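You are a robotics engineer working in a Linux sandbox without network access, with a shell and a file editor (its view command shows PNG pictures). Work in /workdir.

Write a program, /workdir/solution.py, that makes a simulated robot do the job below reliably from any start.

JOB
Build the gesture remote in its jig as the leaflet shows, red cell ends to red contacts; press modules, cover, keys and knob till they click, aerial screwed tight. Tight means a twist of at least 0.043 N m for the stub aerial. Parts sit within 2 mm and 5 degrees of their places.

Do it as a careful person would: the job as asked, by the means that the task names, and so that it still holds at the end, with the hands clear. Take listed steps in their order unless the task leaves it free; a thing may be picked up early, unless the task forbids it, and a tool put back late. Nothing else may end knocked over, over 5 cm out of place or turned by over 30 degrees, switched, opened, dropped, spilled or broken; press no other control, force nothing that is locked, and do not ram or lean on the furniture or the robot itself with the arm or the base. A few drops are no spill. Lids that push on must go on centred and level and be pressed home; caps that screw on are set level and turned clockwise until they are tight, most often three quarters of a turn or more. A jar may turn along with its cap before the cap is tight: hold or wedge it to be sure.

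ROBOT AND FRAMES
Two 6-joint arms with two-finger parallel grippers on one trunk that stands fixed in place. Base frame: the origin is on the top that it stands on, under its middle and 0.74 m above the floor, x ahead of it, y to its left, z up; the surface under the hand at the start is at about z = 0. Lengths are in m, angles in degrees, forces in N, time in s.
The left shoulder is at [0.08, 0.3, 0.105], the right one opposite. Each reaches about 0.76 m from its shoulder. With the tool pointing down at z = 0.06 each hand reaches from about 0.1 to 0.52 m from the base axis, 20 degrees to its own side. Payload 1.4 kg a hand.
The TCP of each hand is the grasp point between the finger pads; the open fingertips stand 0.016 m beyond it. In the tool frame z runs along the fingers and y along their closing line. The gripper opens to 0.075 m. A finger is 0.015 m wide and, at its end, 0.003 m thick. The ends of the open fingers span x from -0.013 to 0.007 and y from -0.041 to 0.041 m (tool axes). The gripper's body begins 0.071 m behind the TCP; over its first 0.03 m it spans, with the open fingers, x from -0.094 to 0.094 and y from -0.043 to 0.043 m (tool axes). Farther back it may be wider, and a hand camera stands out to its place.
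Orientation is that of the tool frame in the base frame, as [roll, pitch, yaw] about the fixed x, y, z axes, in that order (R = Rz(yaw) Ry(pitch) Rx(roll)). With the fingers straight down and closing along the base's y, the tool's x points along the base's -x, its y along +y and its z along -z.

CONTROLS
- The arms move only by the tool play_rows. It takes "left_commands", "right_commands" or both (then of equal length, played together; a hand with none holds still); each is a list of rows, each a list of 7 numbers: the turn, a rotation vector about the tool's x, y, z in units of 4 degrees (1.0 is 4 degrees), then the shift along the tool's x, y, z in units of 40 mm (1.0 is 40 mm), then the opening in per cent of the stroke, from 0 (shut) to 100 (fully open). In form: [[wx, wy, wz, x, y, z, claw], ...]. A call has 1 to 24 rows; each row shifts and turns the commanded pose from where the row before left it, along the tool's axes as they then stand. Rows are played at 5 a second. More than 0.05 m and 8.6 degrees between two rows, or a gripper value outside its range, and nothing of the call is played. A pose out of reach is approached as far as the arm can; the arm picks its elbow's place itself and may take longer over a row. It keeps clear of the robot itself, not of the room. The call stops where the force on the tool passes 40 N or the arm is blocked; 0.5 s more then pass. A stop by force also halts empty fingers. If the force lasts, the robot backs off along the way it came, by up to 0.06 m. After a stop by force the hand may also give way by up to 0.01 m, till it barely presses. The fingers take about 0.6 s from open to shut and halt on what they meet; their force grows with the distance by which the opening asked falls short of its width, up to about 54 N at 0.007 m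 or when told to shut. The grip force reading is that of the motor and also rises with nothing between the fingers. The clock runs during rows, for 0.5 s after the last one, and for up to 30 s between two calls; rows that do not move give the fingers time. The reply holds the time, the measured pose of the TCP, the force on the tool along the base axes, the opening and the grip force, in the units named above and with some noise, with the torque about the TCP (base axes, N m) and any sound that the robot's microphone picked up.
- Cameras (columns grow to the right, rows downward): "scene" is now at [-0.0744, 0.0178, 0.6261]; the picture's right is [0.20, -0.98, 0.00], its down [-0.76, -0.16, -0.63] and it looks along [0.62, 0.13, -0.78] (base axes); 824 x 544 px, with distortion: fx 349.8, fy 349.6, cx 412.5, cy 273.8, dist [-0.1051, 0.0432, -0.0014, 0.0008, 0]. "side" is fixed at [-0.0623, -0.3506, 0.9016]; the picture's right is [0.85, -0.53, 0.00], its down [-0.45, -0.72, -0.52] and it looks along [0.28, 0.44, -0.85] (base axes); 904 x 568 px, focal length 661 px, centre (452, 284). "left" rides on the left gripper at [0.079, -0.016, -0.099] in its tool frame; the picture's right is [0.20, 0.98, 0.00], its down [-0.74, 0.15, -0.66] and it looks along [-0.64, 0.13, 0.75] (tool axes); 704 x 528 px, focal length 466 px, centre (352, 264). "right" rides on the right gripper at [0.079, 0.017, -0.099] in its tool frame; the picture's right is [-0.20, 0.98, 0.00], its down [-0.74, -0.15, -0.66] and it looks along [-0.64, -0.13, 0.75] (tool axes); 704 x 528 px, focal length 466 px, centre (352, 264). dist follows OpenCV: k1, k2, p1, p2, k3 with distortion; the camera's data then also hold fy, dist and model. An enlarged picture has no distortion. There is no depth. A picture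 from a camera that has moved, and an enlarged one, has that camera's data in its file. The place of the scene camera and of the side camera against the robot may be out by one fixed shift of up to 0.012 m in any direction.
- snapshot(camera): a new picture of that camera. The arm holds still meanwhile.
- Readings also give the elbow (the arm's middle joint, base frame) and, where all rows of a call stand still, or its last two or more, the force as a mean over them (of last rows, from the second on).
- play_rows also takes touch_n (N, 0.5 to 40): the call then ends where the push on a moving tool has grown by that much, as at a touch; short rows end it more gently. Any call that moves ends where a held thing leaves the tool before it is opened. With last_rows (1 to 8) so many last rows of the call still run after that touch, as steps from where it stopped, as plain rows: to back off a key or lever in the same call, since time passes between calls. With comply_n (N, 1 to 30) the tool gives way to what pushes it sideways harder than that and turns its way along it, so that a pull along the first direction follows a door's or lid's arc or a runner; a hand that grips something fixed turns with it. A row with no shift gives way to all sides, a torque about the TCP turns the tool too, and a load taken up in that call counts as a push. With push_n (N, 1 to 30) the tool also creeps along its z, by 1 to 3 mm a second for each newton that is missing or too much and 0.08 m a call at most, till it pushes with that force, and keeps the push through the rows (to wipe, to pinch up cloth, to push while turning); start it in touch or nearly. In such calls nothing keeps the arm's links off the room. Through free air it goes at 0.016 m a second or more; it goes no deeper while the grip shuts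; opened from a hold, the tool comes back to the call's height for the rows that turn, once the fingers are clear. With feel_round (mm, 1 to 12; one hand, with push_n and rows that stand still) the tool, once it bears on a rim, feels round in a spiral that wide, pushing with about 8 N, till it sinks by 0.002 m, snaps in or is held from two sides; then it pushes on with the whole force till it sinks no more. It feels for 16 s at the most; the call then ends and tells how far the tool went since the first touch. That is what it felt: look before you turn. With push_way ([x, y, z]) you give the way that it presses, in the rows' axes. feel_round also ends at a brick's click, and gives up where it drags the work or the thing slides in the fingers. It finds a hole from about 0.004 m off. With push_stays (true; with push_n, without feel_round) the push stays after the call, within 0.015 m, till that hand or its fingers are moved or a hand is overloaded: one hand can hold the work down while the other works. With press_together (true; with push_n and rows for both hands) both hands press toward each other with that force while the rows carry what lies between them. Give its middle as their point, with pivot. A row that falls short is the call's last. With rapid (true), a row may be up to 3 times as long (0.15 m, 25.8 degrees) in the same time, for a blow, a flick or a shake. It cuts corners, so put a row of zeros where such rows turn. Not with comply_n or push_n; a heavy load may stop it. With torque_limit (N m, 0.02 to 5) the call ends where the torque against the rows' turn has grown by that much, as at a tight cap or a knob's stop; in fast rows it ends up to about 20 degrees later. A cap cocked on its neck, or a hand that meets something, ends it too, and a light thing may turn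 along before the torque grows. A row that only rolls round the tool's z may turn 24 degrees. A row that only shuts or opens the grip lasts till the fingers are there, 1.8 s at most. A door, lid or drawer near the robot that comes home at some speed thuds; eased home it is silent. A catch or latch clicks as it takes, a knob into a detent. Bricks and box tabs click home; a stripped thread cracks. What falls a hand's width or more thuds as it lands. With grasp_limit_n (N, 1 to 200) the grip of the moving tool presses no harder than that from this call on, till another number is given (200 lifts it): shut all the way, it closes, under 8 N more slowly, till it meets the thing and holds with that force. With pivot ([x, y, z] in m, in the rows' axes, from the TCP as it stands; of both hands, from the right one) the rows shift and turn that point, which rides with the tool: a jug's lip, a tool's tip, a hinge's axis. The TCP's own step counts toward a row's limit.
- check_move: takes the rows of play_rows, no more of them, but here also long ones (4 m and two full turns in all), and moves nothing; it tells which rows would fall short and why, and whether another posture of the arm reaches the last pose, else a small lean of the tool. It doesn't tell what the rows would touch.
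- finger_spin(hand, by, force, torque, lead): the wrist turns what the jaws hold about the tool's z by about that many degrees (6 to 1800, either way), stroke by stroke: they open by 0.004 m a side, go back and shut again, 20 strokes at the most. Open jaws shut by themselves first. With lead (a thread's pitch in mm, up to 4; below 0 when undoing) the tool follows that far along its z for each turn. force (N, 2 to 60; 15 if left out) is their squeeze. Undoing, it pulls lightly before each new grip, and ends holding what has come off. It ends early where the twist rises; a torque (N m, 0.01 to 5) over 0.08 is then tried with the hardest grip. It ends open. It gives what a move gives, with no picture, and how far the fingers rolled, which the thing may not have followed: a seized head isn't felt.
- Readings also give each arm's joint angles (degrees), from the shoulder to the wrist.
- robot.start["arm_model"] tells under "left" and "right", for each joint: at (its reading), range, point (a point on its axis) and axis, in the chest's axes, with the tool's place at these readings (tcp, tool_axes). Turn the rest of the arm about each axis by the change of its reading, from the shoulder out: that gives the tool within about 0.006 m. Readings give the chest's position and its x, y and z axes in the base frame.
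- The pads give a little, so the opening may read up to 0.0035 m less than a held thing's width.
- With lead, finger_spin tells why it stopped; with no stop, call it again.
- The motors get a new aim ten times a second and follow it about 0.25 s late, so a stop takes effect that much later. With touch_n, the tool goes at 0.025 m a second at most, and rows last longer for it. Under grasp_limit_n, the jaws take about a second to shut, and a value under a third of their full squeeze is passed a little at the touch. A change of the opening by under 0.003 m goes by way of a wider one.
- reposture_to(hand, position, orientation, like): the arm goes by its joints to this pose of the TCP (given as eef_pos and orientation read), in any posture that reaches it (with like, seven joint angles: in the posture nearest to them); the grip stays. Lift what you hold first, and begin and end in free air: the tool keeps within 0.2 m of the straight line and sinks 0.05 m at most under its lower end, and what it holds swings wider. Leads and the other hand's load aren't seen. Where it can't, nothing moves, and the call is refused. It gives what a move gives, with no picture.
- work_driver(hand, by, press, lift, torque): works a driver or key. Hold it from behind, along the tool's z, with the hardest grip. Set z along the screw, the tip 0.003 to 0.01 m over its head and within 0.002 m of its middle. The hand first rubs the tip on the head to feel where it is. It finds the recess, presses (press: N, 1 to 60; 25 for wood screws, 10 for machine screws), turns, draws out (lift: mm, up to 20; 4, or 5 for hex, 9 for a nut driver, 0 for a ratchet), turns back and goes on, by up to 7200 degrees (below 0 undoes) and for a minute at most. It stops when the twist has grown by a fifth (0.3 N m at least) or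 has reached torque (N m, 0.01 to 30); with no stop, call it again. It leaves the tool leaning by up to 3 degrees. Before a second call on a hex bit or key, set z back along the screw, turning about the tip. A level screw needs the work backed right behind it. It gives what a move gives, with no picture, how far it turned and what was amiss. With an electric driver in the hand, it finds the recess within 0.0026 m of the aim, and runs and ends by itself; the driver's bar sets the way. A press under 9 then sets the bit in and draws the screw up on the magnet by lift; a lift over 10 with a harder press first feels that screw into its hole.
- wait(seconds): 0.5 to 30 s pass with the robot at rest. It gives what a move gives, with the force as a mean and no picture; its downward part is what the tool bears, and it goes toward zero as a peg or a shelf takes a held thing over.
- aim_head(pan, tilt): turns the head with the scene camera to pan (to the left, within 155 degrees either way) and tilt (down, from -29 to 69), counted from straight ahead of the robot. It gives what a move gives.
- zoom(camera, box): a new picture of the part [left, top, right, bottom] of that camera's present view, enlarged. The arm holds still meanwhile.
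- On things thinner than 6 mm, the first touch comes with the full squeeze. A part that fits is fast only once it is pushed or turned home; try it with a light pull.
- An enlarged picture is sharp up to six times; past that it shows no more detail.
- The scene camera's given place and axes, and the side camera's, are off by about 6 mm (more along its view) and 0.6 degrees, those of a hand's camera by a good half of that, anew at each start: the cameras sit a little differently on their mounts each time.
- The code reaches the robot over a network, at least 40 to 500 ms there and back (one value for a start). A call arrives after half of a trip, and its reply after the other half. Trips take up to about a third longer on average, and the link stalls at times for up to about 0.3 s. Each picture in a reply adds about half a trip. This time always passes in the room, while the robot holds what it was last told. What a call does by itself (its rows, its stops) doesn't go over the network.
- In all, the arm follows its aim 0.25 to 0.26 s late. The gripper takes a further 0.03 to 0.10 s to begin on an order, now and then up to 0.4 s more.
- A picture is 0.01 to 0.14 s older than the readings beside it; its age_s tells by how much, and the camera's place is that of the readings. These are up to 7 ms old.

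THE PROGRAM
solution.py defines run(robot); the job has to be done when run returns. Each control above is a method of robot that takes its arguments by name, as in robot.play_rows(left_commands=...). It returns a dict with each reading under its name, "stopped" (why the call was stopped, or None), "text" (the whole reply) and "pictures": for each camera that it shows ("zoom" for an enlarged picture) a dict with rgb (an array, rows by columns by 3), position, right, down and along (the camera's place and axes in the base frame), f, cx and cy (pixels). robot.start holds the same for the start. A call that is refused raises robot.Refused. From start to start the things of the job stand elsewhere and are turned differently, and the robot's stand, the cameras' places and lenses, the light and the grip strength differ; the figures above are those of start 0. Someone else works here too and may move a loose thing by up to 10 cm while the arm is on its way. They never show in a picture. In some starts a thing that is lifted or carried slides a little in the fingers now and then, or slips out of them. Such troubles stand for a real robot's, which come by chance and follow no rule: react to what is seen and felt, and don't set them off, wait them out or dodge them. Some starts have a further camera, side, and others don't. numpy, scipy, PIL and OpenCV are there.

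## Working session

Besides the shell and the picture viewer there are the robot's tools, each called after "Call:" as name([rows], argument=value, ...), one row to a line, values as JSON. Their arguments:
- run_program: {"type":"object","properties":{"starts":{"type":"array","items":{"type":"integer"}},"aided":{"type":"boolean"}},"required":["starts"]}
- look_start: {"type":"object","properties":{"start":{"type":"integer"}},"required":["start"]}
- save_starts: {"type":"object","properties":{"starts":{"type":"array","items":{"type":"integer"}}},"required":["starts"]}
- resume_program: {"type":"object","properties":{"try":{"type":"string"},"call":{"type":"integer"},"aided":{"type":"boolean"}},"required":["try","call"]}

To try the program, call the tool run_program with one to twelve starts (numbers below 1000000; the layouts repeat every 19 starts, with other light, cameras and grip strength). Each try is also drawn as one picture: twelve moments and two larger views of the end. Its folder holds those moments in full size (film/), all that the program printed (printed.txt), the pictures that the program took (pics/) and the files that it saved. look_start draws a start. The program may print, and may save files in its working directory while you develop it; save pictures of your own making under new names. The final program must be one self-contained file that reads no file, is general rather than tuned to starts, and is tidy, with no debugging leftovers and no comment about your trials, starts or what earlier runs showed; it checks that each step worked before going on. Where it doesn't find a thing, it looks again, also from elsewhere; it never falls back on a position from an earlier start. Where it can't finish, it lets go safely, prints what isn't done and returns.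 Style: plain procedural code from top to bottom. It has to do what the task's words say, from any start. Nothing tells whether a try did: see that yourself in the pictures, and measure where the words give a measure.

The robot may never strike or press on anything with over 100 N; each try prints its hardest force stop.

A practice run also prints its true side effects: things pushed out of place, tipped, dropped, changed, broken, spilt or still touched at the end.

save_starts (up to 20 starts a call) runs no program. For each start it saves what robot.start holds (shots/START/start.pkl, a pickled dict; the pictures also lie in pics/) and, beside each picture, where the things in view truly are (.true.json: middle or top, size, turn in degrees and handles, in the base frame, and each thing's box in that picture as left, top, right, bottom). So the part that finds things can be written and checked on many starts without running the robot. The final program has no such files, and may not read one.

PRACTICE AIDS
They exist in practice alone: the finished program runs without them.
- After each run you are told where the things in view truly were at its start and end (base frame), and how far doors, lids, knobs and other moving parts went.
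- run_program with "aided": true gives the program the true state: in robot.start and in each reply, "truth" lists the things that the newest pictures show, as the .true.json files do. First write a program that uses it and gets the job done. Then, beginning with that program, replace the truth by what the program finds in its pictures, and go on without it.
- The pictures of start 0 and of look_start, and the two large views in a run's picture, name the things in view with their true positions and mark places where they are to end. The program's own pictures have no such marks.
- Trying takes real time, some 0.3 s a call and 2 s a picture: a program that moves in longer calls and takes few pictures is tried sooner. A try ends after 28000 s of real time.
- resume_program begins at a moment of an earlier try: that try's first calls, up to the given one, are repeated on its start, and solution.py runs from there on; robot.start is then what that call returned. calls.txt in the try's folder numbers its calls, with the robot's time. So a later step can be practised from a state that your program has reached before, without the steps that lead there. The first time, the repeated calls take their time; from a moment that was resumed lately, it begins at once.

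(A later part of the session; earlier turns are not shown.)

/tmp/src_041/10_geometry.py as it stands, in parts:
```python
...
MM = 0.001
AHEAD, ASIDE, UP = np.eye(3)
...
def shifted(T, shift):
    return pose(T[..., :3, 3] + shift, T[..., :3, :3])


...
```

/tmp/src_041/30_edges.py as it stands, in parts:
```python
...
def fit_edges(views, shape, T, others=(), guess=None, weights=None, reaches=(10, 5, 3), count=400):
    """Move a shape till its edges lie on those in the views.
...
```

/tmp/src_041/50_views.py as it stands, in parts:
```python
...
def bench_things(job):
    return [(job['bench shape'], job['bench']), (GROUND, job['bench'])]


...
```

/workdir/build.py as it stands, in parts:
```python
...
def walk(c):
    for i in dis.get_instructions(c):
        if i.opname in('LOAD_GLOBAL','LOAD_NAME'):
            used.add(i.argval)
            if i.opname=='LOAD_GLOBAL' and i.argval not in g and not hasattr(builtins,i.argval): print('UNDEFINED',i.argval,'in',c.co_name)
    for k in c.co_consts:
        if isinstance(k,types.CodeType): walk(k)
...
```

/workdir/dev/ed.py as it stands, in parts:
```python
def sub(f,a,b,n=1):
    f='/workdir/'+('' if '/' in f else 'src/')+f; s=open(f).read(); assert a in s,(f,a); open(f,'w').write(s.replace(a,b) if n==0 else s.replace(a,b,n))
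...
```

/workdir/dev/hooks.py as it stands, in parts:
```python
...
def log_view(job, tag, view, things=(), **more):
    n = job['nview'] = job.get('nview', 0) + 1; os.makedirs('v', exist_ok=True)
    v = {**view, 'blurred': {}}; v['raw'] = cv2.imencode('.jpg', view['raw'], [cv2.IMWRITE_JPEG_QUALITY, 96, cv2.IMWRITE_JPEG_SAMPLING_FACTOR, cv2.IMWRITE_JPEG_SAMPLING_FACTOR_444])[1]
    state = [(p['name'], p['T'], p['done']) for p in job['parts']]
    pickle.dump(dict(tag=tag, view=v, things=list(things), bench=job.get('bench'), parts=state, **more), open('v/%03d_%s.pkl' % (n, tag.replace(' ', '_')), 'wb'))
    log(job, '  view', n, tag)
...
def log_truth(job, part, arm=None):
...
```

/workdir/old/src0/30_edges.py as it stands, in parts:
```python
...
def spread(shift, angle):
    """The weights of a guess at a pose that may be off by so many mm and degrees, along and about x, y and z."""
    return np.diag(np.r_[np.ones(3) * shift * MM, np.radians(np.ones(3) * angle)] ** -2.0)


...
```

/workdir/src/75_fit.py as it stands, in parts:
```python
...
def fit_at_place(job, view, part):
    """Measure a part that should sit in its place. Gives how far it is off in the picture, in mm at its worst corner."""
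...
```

```bash
cd /workdir && cat > /tmp/lint.py <<'E'
import ast,sys
src=open('solution.py').read(); t=ast.parse(src)
for f in ast.walk(t):
    if isinstance(f,ast.FunctionDef):
        st={}; ld=set()
        for n in ast.walk(f):
            if isinstance(n,ast.Name):
                if isinstance(n.ctx,ast.Store): st.setdefault(n.id,n.lineno)
                else: ld.add(n.id)
        for k,l in st.items():
            if k not in ld and k!='_': print('unused local',f.name,k,l)
        for a in f.args.args+f.args.kwonlyargs:
            if a.arg not in ld: print('unused arg',f.name,a.arg,f.lineno)
    for field in ('body','orelse'):
        b=getattr(f,field,None)
        if isinstance(b,list):
            for a,c in zip(b,b[1:]):
                if isinstance(a,ast.Assign) and isinstance(c,ast.Return) and len(a.targets)==1 and isinstance(a.targets[0],ast.Name) and isinstance(c.value,ast.Name) and c.value.id==a.targets[0].id: print('assign-return',a.lineno)
            for a in b:
                if isinstance(a,ast.Pass): print('pass',a.lineno)
E
python /tmp/lint.py; cat build.py; grep -n "#DEV" src/*.py | wc -l
```

```text
assign-return 2228
unused local gap_under share 2290
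# build.py [final | extra dev files...]
import sys,glob,re
src=''.join(open(f).read() for f in sorted(glob.glob('/workdir/src/*.py')))
if sys.argv[1:]==['final']:
    src=''.join(l for l in src.splitlines(True) if '#DEV' not in l).rstrip()+'\n'
else:
    src+=''.join('\n'+open(f).read() for f in ['/workdir/dev/hooks.py']+sys.argv[1:])
open('/workdir/solution.py','w').write(src); compile(src,'solution.py','exec'); print(len(src.splitlines()),'lines')
import dis,builtins,types
g={'__name__':'x'}; exec(compile(src,'solution.py','exec'),g); used=set()
def walk(c):
    for i in dis.get_instructions(c):
        if i.opname in('LOAD_GLOBAL','LOAD_NAME'):
            used.add(i.argval)
            if i.opname=='LOAD_GLOBAL' and i.argval not in g and not hasattr(builtins,i.argval): print('UNDEFINED',i.argval,'in',c.co_name)
    for k in c.co_consts:
        if isinstance(k,types.CodeType): walk(k)
walk(compile(src,'solution.py','exec'))
if sys.argv[1:]==['final']: print('unused:',[k for k in g if k not in used and not k.startswith('__') and k!='run'])
55
```

```bash
cd /workdir && sed -n '520,1115p' solution.py
```

```text
    """For each pixel, how likely it is to show the ground and each of the parts' colours."""
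    index = tint_index(image)
    odds = {name: TINT_ODDS[PALETTE.index(name)][index] * (5 if name in ('mat', 'wood', *favoured) else 1)
            for name in ('mat', 'wood') + PART_COLOURS}
    total = sum(odds.values()) + 2e-7
    return {name: value / total for name, value in odds.items()}


# ---------------------------------------------------------------- pictures, and fitting shapes to their edges

def make_view(picture, gain=(1.0, 1.0, 1.0)):
    """A picture with its camera's pose, free of distortion and colour cast."""
    rgb, f, cx, cy = picture['rgb'], picture['f'], picture['cx'] - 0.5, picture['cy'] - 0.5
    if picture.get('dist') is not None:
        lens = np.array([[f, 0, cx], [0, picture.get('fy', f), cy], [0, 0, 1]])
        rgb = cv2.undistort(rgb, lens, np.array(picture['dist'], float), None, np.array([[f, 0, cx], [0, f, cy], [0, 0, 1]]))
    return {'T': camera_pose(picture), 'f': f, 'centre': np.array([cx, cy]), 'raw': rgb, 'in front': [], 'blurred': {},
            'gain': np.array(gain, np.float32), 'size': np.array(rgb.shape[1::-1])}


def smooth_image(view, blur=0.7):
    blur = round(blur, 1)
    if blur not in view['blurred']:
        view['blurred'][blur] = cv2.GaussianBlur(view['raw'].astype(np.float32), (0, 0), blur)
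    return view['blurred'][blur] * view['gain']


def project(view, points):
    local = carry(inverse(view['T']), points)
    return local[..., :2] / np.maximum(local[..., 2:], 1e-3) * view['f'] + view['centre']


def rays(view, pixels):
    flat = (np.asarray(pixels, float) - view['centre']) / view['f']
    return unit(np.concatenate([flat, np.ones_like(flat[..., :1])], -1)) @ view['T'][:3, :3].T


def at_height(view, pixel, z):
    way, origin = rays(view, pixel), view['T'][:3, 3]
    return origin + way * ((z - origin[2]) / way[..., 2:])


def in_picture(view, pixels, margin=0):
    return np.all((pixels >= margin) & (pixels <= view['size'] - 1 - margin), -1)


def sample(image, pixels):
    flat = pixels.reshape(len(pixels), -1, 2).astype(np.float32)
    values = cv2.remap(image, flat, None, cv2.INTER_LINEAR, borderMode=cv2.BORDER_REPLICATE)
    return values.reshape(pixels.shape[:-1] + image.shape[2:])


def look_along(view, things, pixels):
    """What the things, given as (shape, pose), should show at the pixels: distance, thing, solid, normal, colour."""
    origin, ways = view['T'][:3, 3], rays(view, pixels)
    distance, which, solid = np.full(len(ways), np.inf), np.full(len(ways), -1), np.full(len(ways), -1)
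    normal, colour = np.zeros((len(ways), 3)), np.full(len(ways), PALETTE.index('any'))
    for index, (shape, T) in enumerate(things):
        middle = carry(T, shape['middle']) - origin
        near = np.flatnonzero(middle @ middle - (ways @ middle) ** 2 < shape['radius'] ** 2)
        if len(near):
            found, face = cast_rays(shape, T, origin, ways[near])
            nearer = found < distance[near]
            hit, face = near[nearer], face[nearer]
            distance[hit], which[hit], solid[hit] = found[nearer], index, shape['owner'][face]
            normal[hit] = shape['planes'][face, :3] @ T[:3, :3].T
            colour[hit] = np.array([PALETTE.index(name) for name in shape['colours']])[solid[hit]]
    return distance, which, solid, normal, colour


def visible_edges(view, shape, T, others=(), count=500):
    """Points on the edges of a shape that the view should show, with the colours to expect on both sides."""
    front = shape['planes'][:, :3] @ carry(inverse(T), view['T'][:3, 3]) > shape['planes'][:, 3]
    a, b = shape['faces'].T
    sharp = np.sum(shape['planes'][a, :3] * shape['planes'][b, :3], 1) < 0.8
    drawn = (front[a] != front[b]) | (front[a] & front[b] & sharp)
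    corners = carry(T, shape['corners'])
    ahead = (corners - view['T'][:3, 3]) @ view['T'][:3, 2] > 0.02
    drawn &= ahead[shape['edges']].all(1)
    edges, owner, outline = shape['edges'][drawn], shape['owner'][a[drawn]], (front[a] != front[b])[drawn]
    if not len(edges):
        return None
    pixels = project(view, corners)
    spans = pixels[edges[:, 1]] - pixels[edges[:, 0]]
    lengths = np.linalg.norm(spans, axis=1) + 1e-9
    ends = np.cumsum(lengths)
    stations = np.arange(1.0, ends[-1], max(2.5, ends[-1] / 20000))
    on = np.searchsorted(ends, stations)
    share = (1 - (ends[on] - stations) / lengths[on])[:, None]
    points = corners[edges[on, 0]] * (1 - share) + corners[edges[on, 1]] * share
    at = project(view, points)
    keep = np.flatnonzero(in_picture(view, at, 4))
    if len(keep) < 4:
        return None
    keep = keep[np.linspace(0, len(keep) - 1, min(len(keep), 2 * count)).astype(int)]
    on, points, at = on[keep], points[keep], at[keep]
    across = unit(spans[on][:, ::-1] * [1, -1])
    seen = look_along(view, [(shape, T)] + list(others), np.r_[at - 0.6 * across, at + 0.6 * across])
    distance, which, solid, normal, names = [np.stack(np.split(x, 2)) for x in seen]
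    colour = PALETTE_RGB[names] * lighting(0.25 * (1 + normal[..., 2:]) ** 2)
    depth = np.linalg.norm(points - view['T'][:3, 3], axis=1)
    slack = 0.0004 + 3 * depth / view['f']
    own = (which == 0) & ((np.abs(distance - depth) < slack) | ((solid == owner[on]) & outline[on]))
    shown = own.any(0) & (own | (distance > depth - 2 * slack)).all(0)
    tints = np.log(colour + DARKNESS)
    step = tints[1] - tints[0]
    plain = ~(np.linalg.norm(step, axis=1) > 0.35) | (names[0] == names[1]) | (names == PALETTE.index('white')).any(0)
    distinct = (~plain | (np.sum(normal[0] * normal[1], 1) < 0.8) | (np.isnan(colour[0, :, 0]) != np.isnan(colour[1, :, 0]))
                | ~(np.abs(distance[0] - np.minimum(distance[1], 9)) < 6 * slack))
    keep = shown & distinct
    if keep.sum() < 4:
        return None
    return {'points': carry(inverse(T), points[keep]), 'across': across[keep], 'plain': plain[keep],
            'before': colour[0, keep], 'after': colour[1, keep], 'names': names[:, keep]}


def edge_length(view, shape, T, others):
    """How much of a shape's edges the view should show, with the faint ones counting less."""
    edges = visible_edges(view, shape, T, others + view['in front'], 5000)
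    return 0.0 if edges is None else np.where(edges['plain'], 0.6, 1.0).sum()


def edge_evidence(image, edges, pixels, reach):
    """For offsets across each edge: how steeply the picture changes there, and how well its two sides suit the edge."""
    across = edges['across'][:, None]
    offsets = np.arange(-reach - 3, reach + 4)[None, :, None]
    line = pixels[:, None] + offsets * across
    along = across[..., ::-1] * [1, -1]
    profile = (sample(image, line - along) + sample(image, line) + sample(image, line + along)) / 3
    change = profile[:, 4:-2] - profile[:, 2:-4]
    plain = edges['plain'][:, None]
    expected = unit(np.nan_to_num(edges['after'] - edges['before']))[:, None]
    steep = np.where(plain, np.linalg.norm(change, axis=2), np.sum(change * expected, 2))
    tints = np.log(profile + DARKNESS)
    strength = np.linalg.norm(tints[:, 4:-2] - tints[:, 2:-4], axis=2)
    index = tint_index(profile)
    suit = TINT_SUITS[edges['names'][0][:, None], index[:, 1:-5]] * TINT_SUITS[edges['names'][1][:, None], index[:, 5:-1]]
    quality = strength ** 2 / (strength ** 2 + 0.1 ** 2) * (steep > 0) * (0.1 + 0.9 * suit) * np.where(plain, 0.6, 1.0)
    return steep, quality


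def edge_peaks(image, edges, pixels, reach):
    """The three likeliest offsets of each edge in the picture, in pixels, and their qualities."""
    steep, quality = edge_evidence(image, edges, pixels, reach + 1)
    left, mid, right = steep[:, :-2], steep[:, 1:-1], steep[:, 2:]
    peak = (mid > left) & (mid >= right)
    offset = np.arange(-reach, reach + 1) + np.clip(0.5 * (left - right) / np.minimum(left - 2 * mid + right, -1e-6), -0.5, 0.5)
    quality = quality[:, 1:-1] * peak * np.sqrt(np.clip(mid / (mid.max(1, keepdims=True) + 1e-6), 0, 1))
    best = np.argsort(-quality, axis=1)[:, :3]
    return np.take_along_axis(offset, best, 1), np.take_along_axis(quality, best, 1)


def pixel_slopes(view, points, about):
    """How the pixels of the points move when these shift, and turn about a point."""
    local = carry(inverse(view['T']), points)
    slopes = np.zeros((len(points), 2, 3))
    slopes[:, 0, 0] = slopes[:, 1, 1] = 1
    slopes[:, :, 2] = -local[:, :2] / local[:, 2:]
    slopes = slopes * (view['f'] / local[:, 2])[:, None, None] @ view['T'][:3, :3].T
    return np.concatenate([slopes, np.cross((points - about)[:, None], slopes)], 2)


def coarse_align(view, shape, T, others, reach, twists=(0.0,)):
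    """The pose of the shape, swung round the camera and about the upright, whose edges best meet the picture's."""
    edges = visible_edges(view, shape, T, list(others) + view['in front'], 300)
    if edges is None:
        return T
    stride = max(1, int(round(reach / 14)))
    tints = np.log(smooth_image(view, 0.5 + 0.6 * stride) + DARKNESS)
    expected = unit(np.nan_to_num(np.log((edges['after'] + DARKNESS) / (edges['before'] + DARKNESS))))[:, None]
    steps = np.arange(-reach, reach + 1, stride)
    shifts = np.stack(np.meshgrid(steps, steps), -1).reshape(-1, 2)
    best = (-np.inf, T)
    for twist in twists:
        trial = nudged(T, np.r_[0, 0, 0, UP * np.radians(twist)], carry(T, shape['middle']))
        pixels = project(view, carry(trial, edges['points']))
        spots, across = pixels[:, None] + shifts, edges['across'][:, None] * stride
        change = sample(tints, spots + across) - sample(tints, spots - across)
        gain = np.where(edges['plain'][:, None], 0.3 * np.linalg.norm(change, axis=2), np.sum(change * expected, 2))
        score = np.tanh(gain / 0.3).sum(0)
        if score.max() > best[0]:
            middle = pixels.mean(0)
            swing = turn_between(rays(view, middle), rays(view, middle + shifts[score.argmax()]))
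            best = (score.max(), nudged(trial, np.r_[0, 0, 0, rotation_vector(swing)], view['T'][:3, 3]))
    return best[1]


def fit_edges(views, shape, T, others=(), guess=None, weights=None, reaches=(10, 5, 3), count=400):
    """Move a shape till its edges lie on those in the views.

    Gives the pose, the share of the expected edges that were met, and the weights of the result.
    """
    guess = T if guess is None else guess
    weights = spread(30, 30) if weights is None else weights
    images = [smooth_image(view) for view in views]
    share, total = 0.0, weights
    for reach in reaches:
        found = []
        for view, image in zip(views, images):
            edges = visible_edges(view, shape, T, list(others) + view['in front'], count)
            if edges is not None:
                pixels = project(view, carry(T, edges['points']))
                found.append((view, edges, pixels) + edge_peaks(image, edges, pixels, reach))
        if not found:
            return T, 0.0, weights
        for width in np.linspace(0.7, 0.35, 4) * reach:
            total, pull, met, wanted = weights.copy(), weights @ difference(guess, T), 0.0, 0.0
            for view, edges, pixels, offsets, qualities in found:
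                points = carry(T, edges['points'])
                gaps = offsets - np.sum((project(view, points) - pixels) * edges['across'], 1)[:, None]
                votes = qualities * np.exp(-0.5 * (gaps / width) ** 2)
                pick = votes.argmax(1)[:, None]
                gap, vote = np.take_along_axis(gaps, pick, 1)[:, 0], np.take_along_axis(votes, pick, 1)[:, 0]
                slopes = np.einsum('ni,nij->nj', edges['across'], pixel_slopes(view, points, T[:3, 3]))
                trust = vote * min(1.0, 60 / len(vote)) / max(0.8, 0.5 * width) ** 2
                total += slopes.T @ (slopes * trust[:, None])
                pull += slopes.T @ (gap * trust)
                met += vote.sum()
                wanted += np.where(edges['plain'], 0.6, 1.0).sum()
            T = nudged(T, np.linalg.solve(total, pull))
            share = met / wanted
    return T, share, total


# ---------------------------------------------------------------- what stands in the hands' way

def done_parts(job, *kinds):
    return [part for part in job['parts'] if part['done'] and part['kind'] in kinds]


def lying_free(job):
    """The fitted parts that nothing holds in place as yet."""
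    return [] if done_parts(job, 'cover') else done_parts(job, 'board') or done_parts(job, 'cell')


def built_solids(job):
    """What can be seen of the remote as far as it is built, in its own frame."""
    if done_parts(job, 'cover'):
        solids, shown = set_at(place_at(0, 0, BOARD_SEAT), STEMS), done_parts(job, 'cover', 'key', 'knob', 'aerial')
    else:
        solids, shown = [] if done_parts(job, 'board') else TRAY_INSIDE, lying_free(job)
    return TRAY + solids + [solid for part in shown for solid in set_at(part['place'], part['solids'])]


def update_bench(job):
    """Bring the shapes up to date; the board carries the modules that are on it."""
    board = next(part for part in job['parts'] if part['kind'] == 'board')
    board['solids'] = BOARD + [solid for part in done_parts(job, 'module')
                               for solid in set_at(inverse(board['place']) @ part['place'], part['solids'])]
    board['shape'] = make_shape(board['solids'])
    job['remote shape'], job['bench shape'] = make_shape(built_solids(job)), make_shape(built_solids(job) + JIG + MAT)


def loose_things(job, but=None):
    return [(part['shape'], part['T']) for part in job['parts']
            if part['T'] is not None and not part['done'] and part is not but]


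def foot_of(arm):
    return arm['foot'][:2] + arm['errors'][6:8]


def fixed_things(job):
    feet = [cone('black', *foot_of(arm) / MM, 0, 70, 76) for arm in job['arms']]
    posts = feet + [cone('black', 0, 0, 0, 40, 100), cone('black', 0, 0, 0, 600, 50)]
    return [(job['bench shape'], job['bench']), (make_shape(PEGS + RAILS + LEAFLET + WALL), job['bench']), (make_shape(posts), np.eye(4))]


def within_mat(job, points):
    """How far points lie inside the mat's edge, in m."""
    right, away, _ = np.moveaxis(carry(inverse(job['bench']), points), -1, 0)
    return np.minimum(0.34 - np.abs(right), 0.16 - np.abs(away - 0.015))


def on_table(job, point):
    right, away, _ = carry(inverse(job['bench']), point) / MM
    return TABLE_ENDS[0] < right < TABLE_ENDS[1] and away < 200 and point[0] > 0.02


def height_map(things, centre, half, step):
    """The heights of the things' tops on a square grid."""
    corner, size = centre[:2] - half, int(2 * half / step) + 1
    heights, outlines = np.zeros((size, size), np.float32), []
    for shape, T in things:
        points = carry(T, shape['corners'])
        cells = np.round((points[:, :2] - corner) / step * 16).astype(np.int32)
        outlines += [(points[ring, 2].max(), cells[ring]) for ring in shape['rings']]
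    for top, cells in sorted(outlines, key=lambda outline: outline[0]):
< truncated lines 289-295 >
...s': cv2.dilate(chart['heights'], cv2.getStructuringElement(cv2.MORPH_ELLIPSE, (size, size)))}


def heights_at(chart, points):
    cells = np.clip(((points[..., :2] - chart['corner']) / chart['step'] + 0.5).astype(int), 0, len(chart['heights']) - 1)
    return chart['heights'][cells[..., 1], cells[..., 0]]


def hand_outline():
    """Points on the hand in its own frame, with how far each moves out with the held width and with the gap beside it."""
    points = []
    for z, least, thick in [(15.5, -4, 2), (12.5, -7, 2.8), (9, -10, 3.6), (4, -14.5, 4.5), (-2, -20, 5.4), (-10, -27, 6.5),
                            (-22, -37.5, 11), (-38, -52, 17.5), (-52, -95, 26)]:
        for side in (-1, 1):
            along = np.linspace(least, 7, int(np.ceil((7 - least) / (5 if z > -12 else 15))) + 1)
            points += [(x, side * thick, z, side, side) for x in along]
            points += [(x, side * 0.7, z, side, side * out) for x in (along if z > 15 else (least, 7)) for out in (0, 0.7)]
    points += [(x, y, -55, 0, 0) for x in (-95, -65, -30, 0) for y in (-42, -20, 0, 20, 42)]
    points += [(x, y, z, 0, 0) for x, z in [(72, -90), (100, -100)] for y in (-32, -10, 10, 32)]
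    points += [(x, y, -170, 0, 0) for x in (-80, -10) for y in (-40, 40)]
    return np.array(points) * [MM, MM, MM, 1, 1]


HAND = hand_outline()


def hand_points(T, width, gap):
    sideways = HAND[:, 3] * np.asarray(width)[..., None] / 2 + HAND[:, 4] * gap
    return carry(T, HAND[:, :3]) + sideways[..., None] * T[..., None, :3, 1]


def surroundings(job, centre, but):
    """Height maps round a place, each with the cost of a hand that is clear of it but not of the one before."""
    fixed = fixed_things(job)
    hard, both = [height_map(things, centre, 0.22, MM) for things in (fixed, fixed + loose_things(job, but))]
    return [(widened(both, 4 * MM), 0.0), (widened(both, 2 * MM), 0.6), (widened(both, MM), 1.5), (both, 4.0),
            (widened(hard, MM), 9.0), (hard, 12.0)]


def crowding(charts, T, widths, gap):
    """The cost of the hand's nearness to other things at each of the poses."""
    cost = np.full(len(T), np.inf)
    for first in range(0, len(T), 1500):
        which = np.arange(first, min(first + 1500, len(T)))
        points = hand_points(T[which], widths[which], gap)
        for chart, price in charts:
            clear = (points[..., 2] > heights_at(chart, points) + 1.2 * MM).all(1)
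            cost[which[clear]] = price
            which, points = which[~clear], points[~clear]
    return cost


HAND_BALLS = np.array([(-44, 0, -120, 45), (82, 20, -114, 19)] + [(x, side * y, z, radius) for side in (-1, 1) for x, y, z, radius in [
    (-84, 52, -58, 18), (-44, 40, -50, 24), (-5, 42, -60, 26), (-7, 33, -2, 17)]]) * MM
BALL_RADII = np.r_[np.array([48, 45, 40, 40, 50, 60, 45, 35, 35, 42, 50]) * MM, HAND_BALLS[:, 3]]
POST_BALLS = np.array([[-0.15 * z, 0, z, 0.025 if z else 0.06] for z in np.arange(0, 0.6, 0.04)])


def arm_balls(arm, q):
    """The centres of balls that cover an arm, from its foot to its hand."""
    shoulder, elbow, wrist, centre = np.moveaxis(arm_points(arm, q), -2, 0)
    links = [a + (b - a) * share for a, b in ((shoulder, elbow), (elbow, wrist)) for share in (0.25, 0.5, 0.75, 1.0)]
    foot = np.broadcast_to(arm['foot'] + 0.04 * UP, shoulder.shape)
    hand = carry(forward(arm, q), HAND_BALLS[:, :3] * [1, -arm['outward'], 1])
    return np.concatenate([np.stack([foot, shoulder] + links + [centre], -2), hand], -2)


def rod_gap(points, first, last, radius):
    """How far points lie outside a round rod between two ends."""
    along = last - first
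    share = np.clip(np.sum((points - first) * along, -1, keepdims=True) / np.sum(along * along, -1, keepdims=True), 0, 1)
    return np.linalg.norm(points - first - share * along, axis=-1) - radius


def body_gap(arm, q):
    """How far an arm keeps from its own foot and upper arm, the head's post, the other arm and the wall."""
    balls = arm_balls(arm, q).astype(np.float32)
    hand, foot = balls[..., 11:, :], arm['foot']
    others = np.linalg.norm(balls[..., 3:, None, :] - arm['keep off'][:, :3].astype(np.float32), axis=-1) - arm['keep off'][:, 3]
    plate = np.stack([hand[..., 0] - foot[0] - 0.04, np.abs(np.abs(hand[..., 1]) - abs(foot[1])) - 0.103, hand[..., 2] - 0.05], -1)
    own = np.minimum.reduce([rod_gap(hand, foot, foot + 0.07 * UP, 0.045), rod_gap(hand, balls[..., 1:2, :], balls[..., 5:6, :], 0.04),
                             np.linalg.norm(plate.clip(0), axis=-1)])
    return np.minimum.reduce([(others.min(-1) - BALL_RADII[3:]).min(-1), (own - BALL_RADII[11:]).min(-1),
                              (arm['wall'] - balls[..., 1] - BALL_RADII).min(-1)])


def rest_pose(arm, swing):
    return tool_pose(arm['foot'] + turn(UP, swing * arm['outward']) @ [0.33, 0, 0.2], swing * arm['outward'], 15)


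def mark_out(job):
    """Choose how far aside each arm rests, and note what the other must then keep off."""
    for arm in job['arms']:
        arm['wall'], arm['keep off'] = carry(job['bench'], [TABLE_ENDS[0] * MM, 0, 0])[1] - 0.015, POST_BALLS
        swings = np.arange(-10, 101, 5)
        clear = np.array([body_gap(arm, joints_for(arm, rest_pose(arm, swing))) > 0.025 for swing in swings])
        arm['rest'] = swings[max(np.cumprod(clear).sum() - 1, 0)]
    for arm, other in zip(job['arms'], job['arms'][::-1]):
        arm['keep off'] = np.r_[POST_BALLS, np.c_[arm_balls(other, joints_for(other, rest_pose(other, other['rest']))), BALL_RADII]]


def strain(arm, T, rise=0.03):
    """The cost of tool poses to an arm that must also get that far above them."""
    q = joints_to_reach(arm, np.stack([T, shifted(T, rise * UP)]))
    room, elbow = joint_room(q).min(0), np.nan_to_num(np.degrees(q[..., 2]).min(0))
    gap = np.full(room.shape, -1.0)
    gap[room > 1] = body_gap(arm, q[0][room > 1])
    cost = ((angle_between(T[..., :3, 2], -UP) / 28) ** 2 + 1.5 * np.clip(1 - room / 7, 0, None)
            + np.clip(45 - elbow, 0, None) / 12 + 4 * np.clip(1 - gap / 0.035, 0, None) ** 2 + np.clip(9 - gap / MM, 0, None))
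    return np.where(gap > -0.008, cost, np.inf)


# ---------------------------------------------------------------- moving

def note_reply(job, reply):
    for arm in job['arms']:
        if arm['side'] + '_eef_pos' in reply:
            arm['read'], arm['opening'] = reading(reply, arm['side']), reply[arm['side'] + '_grip_width']
            arm['borne'], arm['twist'] = reply[arm['side'] + '_wrist_force'][2], -arm['read'][:3, 2] @ reply[arm['side'] + '_torque']
    if any(sound in str(reply.get('heard')) for sound in ('snap', 'click')) and job['at work']['kind'] in CLICKING:
        job['at work']['fast'] = True
    return reply


def command_for(arm, T):
    """The pose to ask for, so that the tool truly gets to T."""
    q = joints_to_reach(arm, inverse(arm['fix']) @ T)
    if np.isnan(q).any():
        raise RuntimeError('a pose is out of reach')
    return forward(arm, q)


def rows_through(arm, commands, stride=0.04):
    rows = []
    for A, B in zip([arm['read']] + list(commands), commands):
        step, (mm, degrees) = difference(B, A), apart(B, A)
        count = int(max(mm * MM / stride, degrees / 8)) + 1
        stations = [nudged(A, step * k / count) for k in range(count + 1)]
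        for first, second in zip(stations, stations[1:]):
            D = inverse(first) @ second
            rows.append(np.r_[np.degrees(rotation_vector(D[:3, :3])) / 4, D[:3, 3] / 0.04])
    return rows


def play(job, arm, rows, still=0, **options):
    """Play rows, and make sure that nothing was lost or run into on the way."""
    rows = [[float(x) for x in row] + [arm['claw']] for row in list(rows) + [np.zeros(6)] * still]
    arm['parked'] = None
    for first in range(0, len(rows), 24):
        reply = note_reply(job, job['robot'].play_rows(**{arm['side'] + '_commands': rows[first:first + 24]}, **options))
        part, emptied = arm['held'], 'left the tool' in str(reply['stopped'])
        if part is not None and (emptied or arm['opening'] < 4 * MM):
            arm['held'] = None
            raise RuntimeError('the %s slipped from the fingers' % part['name'])
        if part is not None and arm['opening'] < arm['held width'] - 5 * MM:
            arm['held width'] = arm['opening']
            raise RuntimeError('the %s turned in the fingers' % part['name'])
        if emptied:
            return
        if reply['stopped'] and not {'touch_n', 'feel_round'} & set(options):
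            raise RuntimeError('the %s hand was stopped' % arm['side'])


def glide(job, arm, T, still=1, stride=0.04, **options):
    play(job, arm, rows_through(arm, [command_for(arm, T)], stride), still, **options)


def settle(job, arm, T, within=0.6, tries=3):
    """Correct the hand till it stands within so many mm of a pose."""
    for _ in range(tries):
        mm, degrees = apart(hand_pose(arm), T)
        if mm < within and degrees < 1.5 * within:
            break
        glide(job, arm, T, still=2)


def miss(arm, T):
    """How far the fingertips, or what they hold, are from where the tool pose T would have them, in mm."""
    tip = FINGERTIP * UP if arm['held'] is None else arm['in hand'][:3, 3]
    return (carry(hand_pose(arm), tip) - carry(T, tip)) / MM


def sink(job, arm, T, rises, square_within=0.5):
    """Come down on a pose by way of these heights in mm, mending at each what the joints' friction left of the last step.

    The wrist has the most play, so it is left alone while it is nearly square. False if the hand came down on something.
    """
    least = np.inf
    for rise in rises:
        aim, now = shifted(T, rise * MM * UP), hand_pose(arm)
        if miss(arm, aim)[2] > 0:
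            glide(job, arm, shifted(now, -miss(arm, aim) * MM) if apart(aim, now)[1] < square_within else aim, stride=0.012)
            least = min(least, arm['borne'])
            if arm['borne'] > least + 9 or miss(arm, aim)[2] > 10:
                return False
    return True


def set_opening(arm, width):
    arm['claw'] = float(np.clip(width / 0.075 * 100, 0, 100))


def lifted(arm, q, floor, pull):
    """Joint angles with the tool at least that high and drawn in, leaning it outward as far as the wrist needs."""
    T = forward(arm, q)
    across = turn(UP, np.degrees(q[:, 0])) @ ASIDE
    spots = T[:, :3, 3] + np.clip(floor - T[:, 2, 3], 0, None)[:, None] * UP - pull[:, None] * np.cross(across, UP)
    trials = joints_for(arm, pose(spots, turn(across, -np.arange(0, 62, 2.0)[:, None]) @ T[:, :3, :3]))
    fits = joint_room(trials) >= np.minimum(joint_room(q) - 0.01, 1.0)
    return np.where(fits.any(0)[:, None], trials[fits.argmax(0), np.arange(len(q))], q)


def above(arm, T, rise):
    """A pose that far over T, leant outward if the arm needs it."""
    q = joints_for(arm, command_for(arm, T))[None]
    return arm['fix'] @ true_pose(arm, lifted(arm, q, forward(arm, q)[0, 2, 3] + rise, np.zeros(1))[0])


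def lift(job, arm, rise):
    """Rise straight out of a tight place: the joints that turn back are led through their play at once."""
    q, top = joints_for(arm, arm['read']), above(arm, hand_pose(arm), rise)
    goal = joints_for(arm, command_for(arm, top))
    lead = np.clip(goal - q, -1.5 * JOINT_PLAY, 1.5 * JOINT_PLAY)
    play(job, arm, rows_through(arm, forward(arm, np.linspace(q, goal, int(rise / 0.008) + 2)[1:] + lead)), 1)
    if miss(arm, top)[2] < -6:
        glide(job, arm, top)


def load_points(arm):
    """Points on the hand and what it holds, in the tool frame."""
    points = hand_points(np.eye(4), max(arm['opening'], arm['claw'] * 0.00075 * (arm['held'] is None)), 0.0)[::3]
    if arm['held'] is None:
        return points
    shape = arm['held']['shape']
    grid = np.stack(np.meshgrid(*[np.linspace(a, b, int((b - a) / 0.025) + 2) for a, b in zip(shape['low'], shape['high'])]), -1)
    return np.vstack([points, carry(arm['in hand'], grid.reshape(-1, 3))])


def route(job, arm, goal):
    """Joint angles on a way up, across and down to the goal's, clear of everything."""
    start = joints_for(arm, arm['read'])
    ends = forward(arm, np.array([start, goal]))
    mm, degrees = apart(*ends)
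    far = mm > 60 or degrees > 30
    chart = widened(height_map(fixed_things(job) + loose_things(job, arm['held']), np.array([0.2, 0.0]), 0.8, 0.005), 0.012)
    share = np.linspace(0, 1, int(max(mm / 25, np.degrees(np.abs(goal - start)).max() / 5)) + 2)
    between, points, best = start + share[:, None] * (goal - start), load_points(arm), (np.inf, None)
    for floor in np.arange(ends[:, 2, 3].min(), 0.27, 0.015):
        for pull in (0, 0.04, -0.04, 0.08, -0.09):
            if 10 * (floor + abs(pull)) < best[0]:
                way = lifted(arm, between, floor, pull * np.clip(3 * np.sin(np.pi * share), 0, 1))
                swept = carry(true_pose(arm, way), points)
                sunk = np.maximum(heights_at(chart, swept) + 0.012, 0.072 * far) - swept[..., 2]
                risk = np.clip(np.maximum(sunk.max(1), 0.015 - body_gap(arm, way)), 0, 0.02).sum()
                cost = 10 * (floor + abs(pull)) + 100 * risk
                best = min(best, (cost, way), key=lambda pair: pair[0])
    rise = [lifted(arm, np.array([q] * 4), np.linspace(z, forward(arm, top)[2, 3], 5)[:4], np.zeros(4))
            for q, z, top in [(start, ends[0, 2, 3], best[1][0]), (goal, ends[1, 2, 3], best[1][-1])]]
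    return np.vstack([rise[0], best[1], rise[1][::-1]])


def thinned(commands):
    """The poses without those that a single row can pass by."""
    kept = [commands[0]]
    for here, then in zip(commands[1:], commands[2:]):
        mm, degrees = apart(then, kept[-1])
        legs = np.diff([kept[-1][:3, 3], here[:3, 3], then[:3, 3]], axis=0)
        if mm > 39 or degrees > 7.9 or np.linalg.norm(np.cross(*legs)) > 0.004 * max(mm * MM, 0.002):
            kept.append(here)
    return kept[1:] + [commands[-1]]


def travel(job, arm, T):
    """Take the hand to a pose by a safe way, with the other arm parked."""
    if apart(hand_pose(arm), T)[0] > 60:
        arm['fix'] = np.eye(4)
    goal = joints_for(arm, command_for(arm, T))
    for _ in range(3):
        play(job, arm, rows_through(arm, thinned(forward(arm, route(job, arm, goal)))), 1)
        mm, degrees = apart(hand_pose(arm), T)
        if mm < 20 and degrees < 6:
            return settle(job, arm, T, 2.5)
    raise RuntimeError('the %s hand did not get through' % arm['side'])


def park(job, arm, short_by=0):
    """Put an arm aside, out of the other's way and the scene camera's."""
    swing = max(arm['rest'] - short_by, -25)
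    if arm['parked'] != swing:
        travel(job, arm, rest_pose(arm, swing))
        arm['parked'] = swing


def take_turn(job, arm):
    """Clear the bench for this arm."""
    for other in job['arms']:
        if other is not arm:
            park(job, other)


# ---------------------------------------------------------------- cameras, and where they truly are
```

```bash
cd /workdir && grep -n -B2 -A4 "off = fit_at_place" src/75_fit.py; grep -n -A4 "T, share, _ = fit_edges(\[view\], part" src/75_fit.py; grep -n -A12 "^def swivel" src/75_fit.py | head -5; sed -n '1116,1330p' solution.py
```

```text
153-    if shape['radius'] < 0.05:
154-        view = take_view(job, arm['side'], carry(part['T'], shape['middle']), 0.03 + 1.6 * shape['radius'])
155:    off = fit_at_place(job, view, part)
156-    log_view(job, 'placed ' + part['name'], view, [(shape, part['T'])])  #DEV
157-    log_truth(job, part)  #DEV
158-    return off
159-
221:    T, share, _ = fit_edges([view], part['shape'], shifted(goal, 1.5 * MM * UP), bench_things(job), goal,
222-                            spread([0.5, 0.5, 3], 1), reaches)
223-    log(job, 'gap under', share, difference(T, goal) * DEV_UNITS)  #DEV
224-    log_view(job, 'foot', view, [(part['shape'], T)])  #DEV
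225-    return difference(T, goal)[2] / MM
206:def swivel(job, arm, T, first, last):
207-    """Turn the hand clockwise about the stud, from and to so many degrees past the pose T. Gives the twist at the end."""
208-    stud = carry(job['bench'], np.r_[STUD, 0] * MM)
209-    angles = np.linspace(first, last, int(abs(last - first) / 7) + 2)[1:]
210-    poses = [nudged(T, -np.r_[SCREW_PITCH * angle / 360 * UP, np.radians(angle) * UP], stud) for angle in angles]
MAT_TINT = np.log([COLOURS['mat'][0] / COLOURS['mat'][1], 1, COLOURS['mat'][2] / COLOURS['mat'][1]])
GROUND, SURROUND = make_shape(TABLE), make_shape(JIG + MAT)


def arm_of(job, camera):
    return next((arm for arm in job['arms'] if arm['side'] == camera), None)


def camera_now(job, camera):
    arm, eye = arm_of(job, camera), job['eyes'][camera]
    return hand_pose(arm) @ arm['mount'] @ arm['camera'] if arm else camera_pose(eye['picture']) @ eye['fix']


def zoom_box(job, camera, point, span):
    """The part of a camera's view that shows about that many metres round a point."""
    picture = job['eyes'][camera]['picture']
    x, y, z = carry(inverse(camera_now(job, camera)), point)
    flat, size = np.array([x, y]) / z, np.array(picture['rgb'].shape[1::-1])
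    if picture.get('dist') is not None:
        flat = flat * (1 + picture['dist'][0] * (flat @ flat) + picture['dist'][1] * (flat @ flat) ** 2)
    half = size / 2 * np.clip(span / z * picture['f'] / size[1], 1 / 6, 1)
    centre = np.clip(flat * picture['f'] + [picture['cx'], picture['cy']], half, size - half)
    return [int(round(v)) for v in np.r_[centre - half, centre + half]]


def take_view(job, camera, point=None, span=None):
    """A new view from a camera: the whole of it, or enlarged round a point."""
    arm, eye = arm_of(job, camera), job['eyes'][camera]
    if point is None:
        picture = eye['picture'] = note_reply(job, job['robot'].snapshot(camera=camera))['pictures'][camera]
    else:
        picture = note_reply(job, job['robot'].zoom(camera=camera, box=zoom_box(job, camera, point, span)))['pictures']['zoom']
    view = {**make_view(picture, (1, 1, 1) if eye['gain'] is None else eye['gain']), 'camera': camera}
    if arm:
        arm['read'] = view['T'] @ inverse(arm['camera'])
        aim_view(job, view)
    else:
        view['T'] = view['T'] @ eye['fix']
    return view


def aim_view(job, view):
    """Put a hand's view where that hand is now known to be, with the hand and its load in front."""
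    arm = arm_of(job, view['camera'])
    view['T'], view['in front'] = camera_now(job, arm['side']), [(make_shape(finger_solids(arm['opening']) + PALM), hand_pose(arm))]


def bench_things(job):
    return [(job['bench shape'], job['bench']), (GROUND, job['bench'])]


def picture_grid(view, count=30):
    return np.stack(np.meshgrid(*[np.linspace(3, size - 4, count) for size in view['size']]), -1).reshape(-1, 2)


def gain_from_mat(colours):
    """The gains that give the mat its known tint, from colours that are mostly the mat's."""
    bright = colours[colours.sum(1) >= np.median(colours.sum(1))] + 1.0
    return np.exp(MAT_TINT - np.median(np.log(bright / bright[:, 1:2]), 0)).astype(np.float32)


def balance_colours(job, view):
    """Learn a camera's colour cast from the mat."""
    grid = picture_grid(view, 50)
    expected = look_along(view, bench_things(job) + loose_things(job) + view['in front'], grid)[4]
    colours = sample(cv2.blur(view['raw'], (5, 5)).astype(np.float32), grid[expected == PALETTE.index('mat')])
    greenness = np.log((colours[:, 1] + 1) / (colours[:, 0] + 1))
    if len(colours) > 50:
        view['gain'] = job['eyes'][view['camera']]['gain'] = gain_from_mat(colours[np.abs(greenness - np.median(greenness)) < 0.12])


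def correct_head(job, view, T):
    """Move the head's camera, and its view, so that the bench that it shows at T is in its known place."""
    true = job['bench'] @ inverse(T) @ view['T']
    job['eyes']['scene']['fix'], view['T'] = job['eyes']['scene']['fix'] @ inverse(view['T']) @ true, true


def find_bench(job):
    """Find the mat and the jig on it; they fix the frame in which everything else is measured."""
    view = take_view(job, 'scene')
    step = 4 * MM
    x, y = np.meshgrid(np.arange(0.0, 0.72, step), np.arange(-0.8, 0.8, step))
    pixels = project(view, np.stack([x, y, 0 * x + MAT_TOP], -1))
    plan = sample(smooth_image(view, 1.0), pixels) + 1
    usable = in_picture(view, pixels) & (plan.sum(2) > 0.5 * np.median(plan.sum(2)))
    greenness = np.log(plan[..., 1] / plan[..., 0])
    mat_level = np.percentile(greenness[usable], 92)
    is_mat = usable & (np.abs(greenness - mat_level) < 0.12)
    view['gain'] = job['eyes']['scene']['gain'] = gain_from_mat(plan[is_mat])
    evidence = np.where(is_mat, 1.0, np.where(usable & (greenness < mat_level), -1.0, 0.0)).astype(np.float32)
    u, v = np.meshgrid(np.arange(-55, 56) * step, np.arange(-100, 101) * step)
    best = (-np.inf, None)
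    for facing in range(-105, -74, 3):
        right, away, _ = np.moveaxis(np.stack([u, v, 0 * u], -1) @ turn(UP, facing) / MM, -1, 0)
        pattern = np.where((np.abs(right) < 340) & (np.abs(away - 15) < 160), 1.0, -1.0)
        pattern[(np.abs(right) < 92) & (np.abs(away) < 60)] = -3.0
        _, score, _, (column, row) = cv2.minMaxLoc(cv2.matchTemplate(evidence, pattern.astype(np.float32), cv2.TM_CCORR))
        best = max(best, (score, pose([x[0, column + 55], y[row + 100, 0], MAT_TOP], turn(UP, facing))), key=lambda pair: pair[0])
    shape, T = job['bench shape'], best[1]
    T = fit_edges([view], shape, T, [(GROUND, T)], weights=spread(12, 1.2), reaches=(8, 5, 3), count=900)[0]
    close = take_view(job, 'scene', T[:3, 3], 0.2)
    T = coarse_align(close, shape, T, [(GROUND, T)], 25)
    T, share, _ = fit_edges([view, close], shape, T, [(GROUND, T)], weights=spread(12, 1.2), reaches=(6, 4, 3, 2), count=900)
    if share < 0.25:
        return False
    job['bench'] = pose(at_height(view, project(view, T[:3, 3]), MAT_TOP), turn(UP, heading(T[:3, 0])))
    correct_head(job, view, T)
    return True


def locate_head(job, view):
    """Find the head's camera anew by the bench, as its error changes when the head turns."""
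    T, share, _ = fit_edges([view], job['bench shape'], job['bench'], [(GROUND, job['bench'])],
                            weights=spread([10, 10, 1], [0.1, 0.1, 1]), reaches=(8, 5, 3, 2), count=900)
    if share > 0.3:
        correct_head(job, view, T)


def held_things(arm):
    return [] if arm['held'] is None else [(arm['held']['shape'], hand_pose(arm) @ arm['in hand'])]


def locate_hand(job, arm, view, mm=2.0, degrees=0.5, learn=False):
    """Correct where a hand is taken to be, by the bench in its view. Gives the share of the bench's edges that were met."""
    shape, bench, hand = job['bench shape'], job['bench'], hand_pose(arm)
    others = [(GROUND, bench)] + loose_things(job, arm['held']) + held_things(arm)
    prior = weights_from(spread(mm, degrees), hand[:3, 3] - bench[:3, 3])
    scale = view['f'] / job['eyes'][arm['side']]['picture']['f']
    reaches = [int(r * scale ** 0.7) for r in (14, 8, 4, 3)]
    fits = [fit_edges([view], shape, bench, others, bench, prior, reaches, 700)]
    for further in (0, -0.01, 0.01) if learn else ():
        for T, reach, twists in ((bench, 70, (-5, -2.5, 0, 2.5, 5)), (max(fits, key=lambda fit: fit[1])[0], 28, (-1.5, 0, 1.5))):
            T = coarse_align(view, shape, shifted(T, further * view['T'][:3, 2]), others, reach, twists)
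            fits.append(fit_edges([view], shape, T, others, bench, prior, reaches, 500))
    T, share, weights = max(fits, key=lambda fit: fit[1])
    if share > 0.2:
        arm['fix'] = bench @ inverse(T) @ arm['fix']
        aim_view(job, view)
        if learn:
            seen = weights_from(weights - 0.99 * prior, bench[:3, 3] - hand[:3, 3])
            arm['sightings'].append((joints_for(arm, arm['read']), view['T'], loosened(seen, spread(0.5, 0.15))))
    return share


def locate_remote(job, arm, view):
    """Correct a hand's place by the remote alone, which has a little play in its jig."""
    bench = job['bench']
    others = [(SURROUND, bench), (GROUND, bench)] + loose_things(job, arm['held']) + held_things(arm)
    scale = view['f'] / job['eyes'][arm['side']]['picture']['f']
    T, share, _ = fit_edges([view], job['remote shape'], bench, others, bench, spread([0.7, 0.7, 0.3], [0.15, 0.15, 0.5]),
                            [int(r * scale ** 0.7) for r in (5, 3, 2)], 700)
    if share > 0.25:
        arm['fix'] = bench @ inverse(T) @ arm['fix']
        aim_view(job, view)


def locate_fingers(job, arm, views):
    """Learn how the camera sits on the hand, from the fingers in its views; the last of these is new."""
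    camera, along = arm['camera'], arm['camera'][:3, 2]
    shots = [({**view, 'T': camera, 'in front': []}, make_shape(finger_solids(view['opening']))) for view in views]
    axes = np.kron(np.eye(2), camera[:3, :3])
    prior = weights_from(axes @ spread([3, 3, 6], 0.3) @ axes.T, camera[:3, 3])

    def fit(shot, T, reaches):
        return fit_edges([shot[0]], shot[1], T, [], np.eye(4), prior, reaches)

    starts = [fit(shots[-1], coarse_align(*shots[-1], pose(depth * MM * along), [], 24), (8, 4, 3)) for depth in range(-12, 13, 3)]
    starts = [inverse(arm['mount'])] + [T for T, _, _ in sorted(starts, key=lambda start: -start[1])[:2]]
    fits = max(([fit(shot, T, (4, 3)) for shot in shots] for T in starts), key=lambda fits: sum(share for _, share, _ in fits))
    weights = [share ** 2 * loosened(weights, spread(0.3, 0.1)) for _, share, weights in fits]
    pull = sum(weight @ difference(T, np.eye(4)) for weight, (T, _, _) in zip(weights, fits))
    arm['mount'] = inverse(nudged(np.eye(4), np.linalg.solve(prior / 100 + sum(weights), pull)))
    aim_view(job, views[-1])


def viewpoint(job, arm, target, swivel=0, pitch=0, lean=0, distance=0.08):
    """A pose from which the hand's camera sees a point, as near as can be to the one wished for."""
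    wish = np.array([swivel, pitch, lean, distance])
    trials = np.stack(np.meshgrid(swivel + np.arange(-60, 61, 20), np.arange(-20, 61, 10), [0, lean],
                                  np.arange(0.08, 0.36, 0.02)), -1).reshape(-1, 4)
    T = tool_pose(target, heading(target - arm['foot']) + trials[:, 0], trials[:, 1], trials[:, 2])
    T = shifted(T, -trials[:, 3:] * (T[:, :3, :3] @ unit(np.array([-0.45, 0, 1]))) - 0.045 * T[:, :3, 0])
    chart = widened(height_map(fixed_things(job) + loose_things(job, arm['held']), target, 0.5, 0.005), 0.02)
    swept = carry(T, load_points(arm))
    clear = (swept[..., 2] > np.maximum(heights_at(chart, swept) + 0.015, 0.085)).all(1)
    q = joints_to_reach(arm, T)
    clear &= (joint_room(q) > 4) & (body_gap(arm, q) > 0.015)
    cost = np.where(clear, np.sum(((trials - wish) / [30, 15, 15, 0.05]) ** 2, 1), np.inf)
    if not np.isfinite(cost.min()):
        raise RuntimeError('no place to look from')
    return T[cost.argmin()]


def calibrate_arm(job, arm):
    """Look at the tray from several sides to learn the arm's errors."""
    take_turn(job, arm)
    views = []
    for count, wish in enumerate([(0, 5, 0), (70, 0, 0), (20, 30, 18), (-20, 0, -18), (-70, 0, 0)]):
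        set_opening(arm, (0.075, 0.02)[count % 2])
        travel(job, arm, viewpoint(job, arm, carry(job['bench'], 0.01 * UP), *wish))
        view = {**take_view(job, arm['side']), 'opening': arm['opening']}
        views.append(view)
        if not arm['sightings']:
            balance_colours(job, view)
        locate_fingers(job, arm, views)
        locate_hand(job, arm, view, *((6, 1.5) if arm['sightings'] else (12, 4)), learn=True)
        if arm['sightings']:
            calibrate(arm)
        arm['fix'] = np.eye(4)
    if len(arm['sightings']) < 2:
        raise RuntimeError('the %s hand could not see the tray' % arm['side'])


# ---------------------------------------------------------------- finding the parts
```

```bash
cd /workdir && python - <<'E'
import sys; sys.path.insert(0,'dev')
from ed import *
sub('src/75_fit.py',"""    off = fit_at_place(job, view, part)
    log_view(job, 'placed ' + part['name'], view, [(shape, part['T'])])  #DEV
    log_truth(job, part)  #DEV
    return off
""","""    off = fit_at_place(job, view, part)  #DEV
    log_view(job, 'placed ' + part['name'], view, [(shape, part['T'])])  #DEV
    log_truth(job, part)  #DEV
    return off  #DEV
    return fit_at_place(job, view, part)
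""")
sub('src/75_fit.py',"""    T, share, _ = fit_edges([view], part['shape'], shifted(goal, 1.5 * MM * UP), bench_things(job), goal,
                            spread([0.5, 0.5, 3], 1), reaches)
    log(job, 'gap under', share, difference""","""    T = fit_edges([view], part['shape'], shifted(goal, 1.5 * MM * UP), bench_things(job), goal, spread([0.5, 0.5, 3], 1), reaches)[0]
    log(job, 'gap under', difference""")
E
sed -i -E 's/\btrials\b/options/g; s/\btrial\b/option/g' src/30_edges.py src/45_motion.py src/50_views.py src/55_find.py src/60_plan.py; grep -n -E "\boptions?\b" src/*.py | cut -c1-170
```

```text
src/30_edges.py:167:        option = nudged(T, np.r_[0, 0, 0, UP * np.radians(twist)], carry(T, shape['middle']))
src/30_edges.py:168:        pixels = project(view, carry(option, edges['points']))
src/30_edges.py:176:            best = (score.max(), nudged(option, np.r_[0, 0, 0, rotation_vector(swing)], view['T'][:3, 3]))
src/45_motion.py:34:def play(job, arm, rows, still=0, **options):
src/45_motion.py:39:        reply = note_reply(job, job['robot'].play_rows(**{arm['side'] + '_commands': rows[first:first + 24]}, **options))
src/45_motion.py:49:        if reply['stopped'] and not {'touch_n', 'feel_round'} & set(options):
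src/45_motion.py:53:def glide(job, arm, T, still=1, stride=0.04, **options):
src/45_motion.py:54:    play(job, arm, rows_through(arm, [command_for(arm, T)], stride), still, **options)
src/45_motion.py:98:    options = joints_for(arm, pose(spots, turn(across, -np.arange(0, 62, 2.0)[:, None]) @ T[:, :3, :3]))
src/45_motion.py:99:    fits = joint_room(options) >= np.minimum(joint_room(q) - 0.01, 1.0)
src/45_motion.py:100:    return np.where(fits.any(0)[:, None], options[fits.argmax(0), np.arange(len(q))], q)
src/50_views.py:186:    options = np.stack(np.meshgrid(swivel + np.arange(-60, 61, 20), np.arange(-20, 61, 10), [0, lean],
src/50_views.py:188:    T = tool_pose(target, heading(target - arm['foot']) + options[:, 0], options[:, 1], options[:, 2])
src/50_views.py:189:    T = shifted(T, -options[:, 3:] * (T[:, :3, :3] @ unit(np.array([-0.45, 0, 1]))) - 0.045 * T[:, :3, 0])
src/50_views.py:195:    cost = np.where(clear, np.sum(((options - wish) / [30, 15, 15, 0.05]) ** 2, 1), np.inf)
src/55_find.py:173:    window, options, chosen = pixel_window(pixel, cell, 16), [], []
src/55_find.py:182:            options.append((score * (1.15 if index == 0 else 1), index, R, pixel + (np.array(at) - slack) * cell))
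src/55_find.py:183:    options.sort(key=lambda option: -option[0])
src/55_find.py:184:    for score, index, R, middle in options:
src/55_find.py:186:        if score > max(0.75 * options[0][0], 0) and len(chosen) < 6 and len(alike) < 2 and all(
src/60_plan.py:26:    options = T @ pose(R=turn(axis, np.arange(360.0)))
src/60_plan.py:27:    return options[options[:, 2, 2 if part['kind'] == 'cell' else 0].argmax()] if abs(T[2, :3] @ axis) < 0.9 else T
src/75_fit.py:50:def push(job, arm, force, drag=(0, 0, 0), **options):
src/75_fit.py:54:    play(job, arm, rows, 3, push_n=force, push_way=[float(x) for x in back @ -UP], **options)
```

```bash
cd /workdir && sed -i -E '/\*\*options|set\(options\)/! { s/\boptions\b/choices/g; s/\boption\b/choice/g }' src/30_edges.py src/45_motion.py src/50_views.py src/55_find.py src/60_plan.py && git diff --no-index --stat /tmp/src_041 src | tail -8; grep -n -E "\bchoices?\b" /tmp/src_041/*.py | cut -c1-140; python build.py final && python /tmp/lint.py; diff /tmp/final_041.py solution.py | grep -c '^>' ; cp solution.py /tmp/final_042.py; cp -r src /tmp/src_042
```

```text
2470 lines
unused: []
19
bash: git: command not found
```

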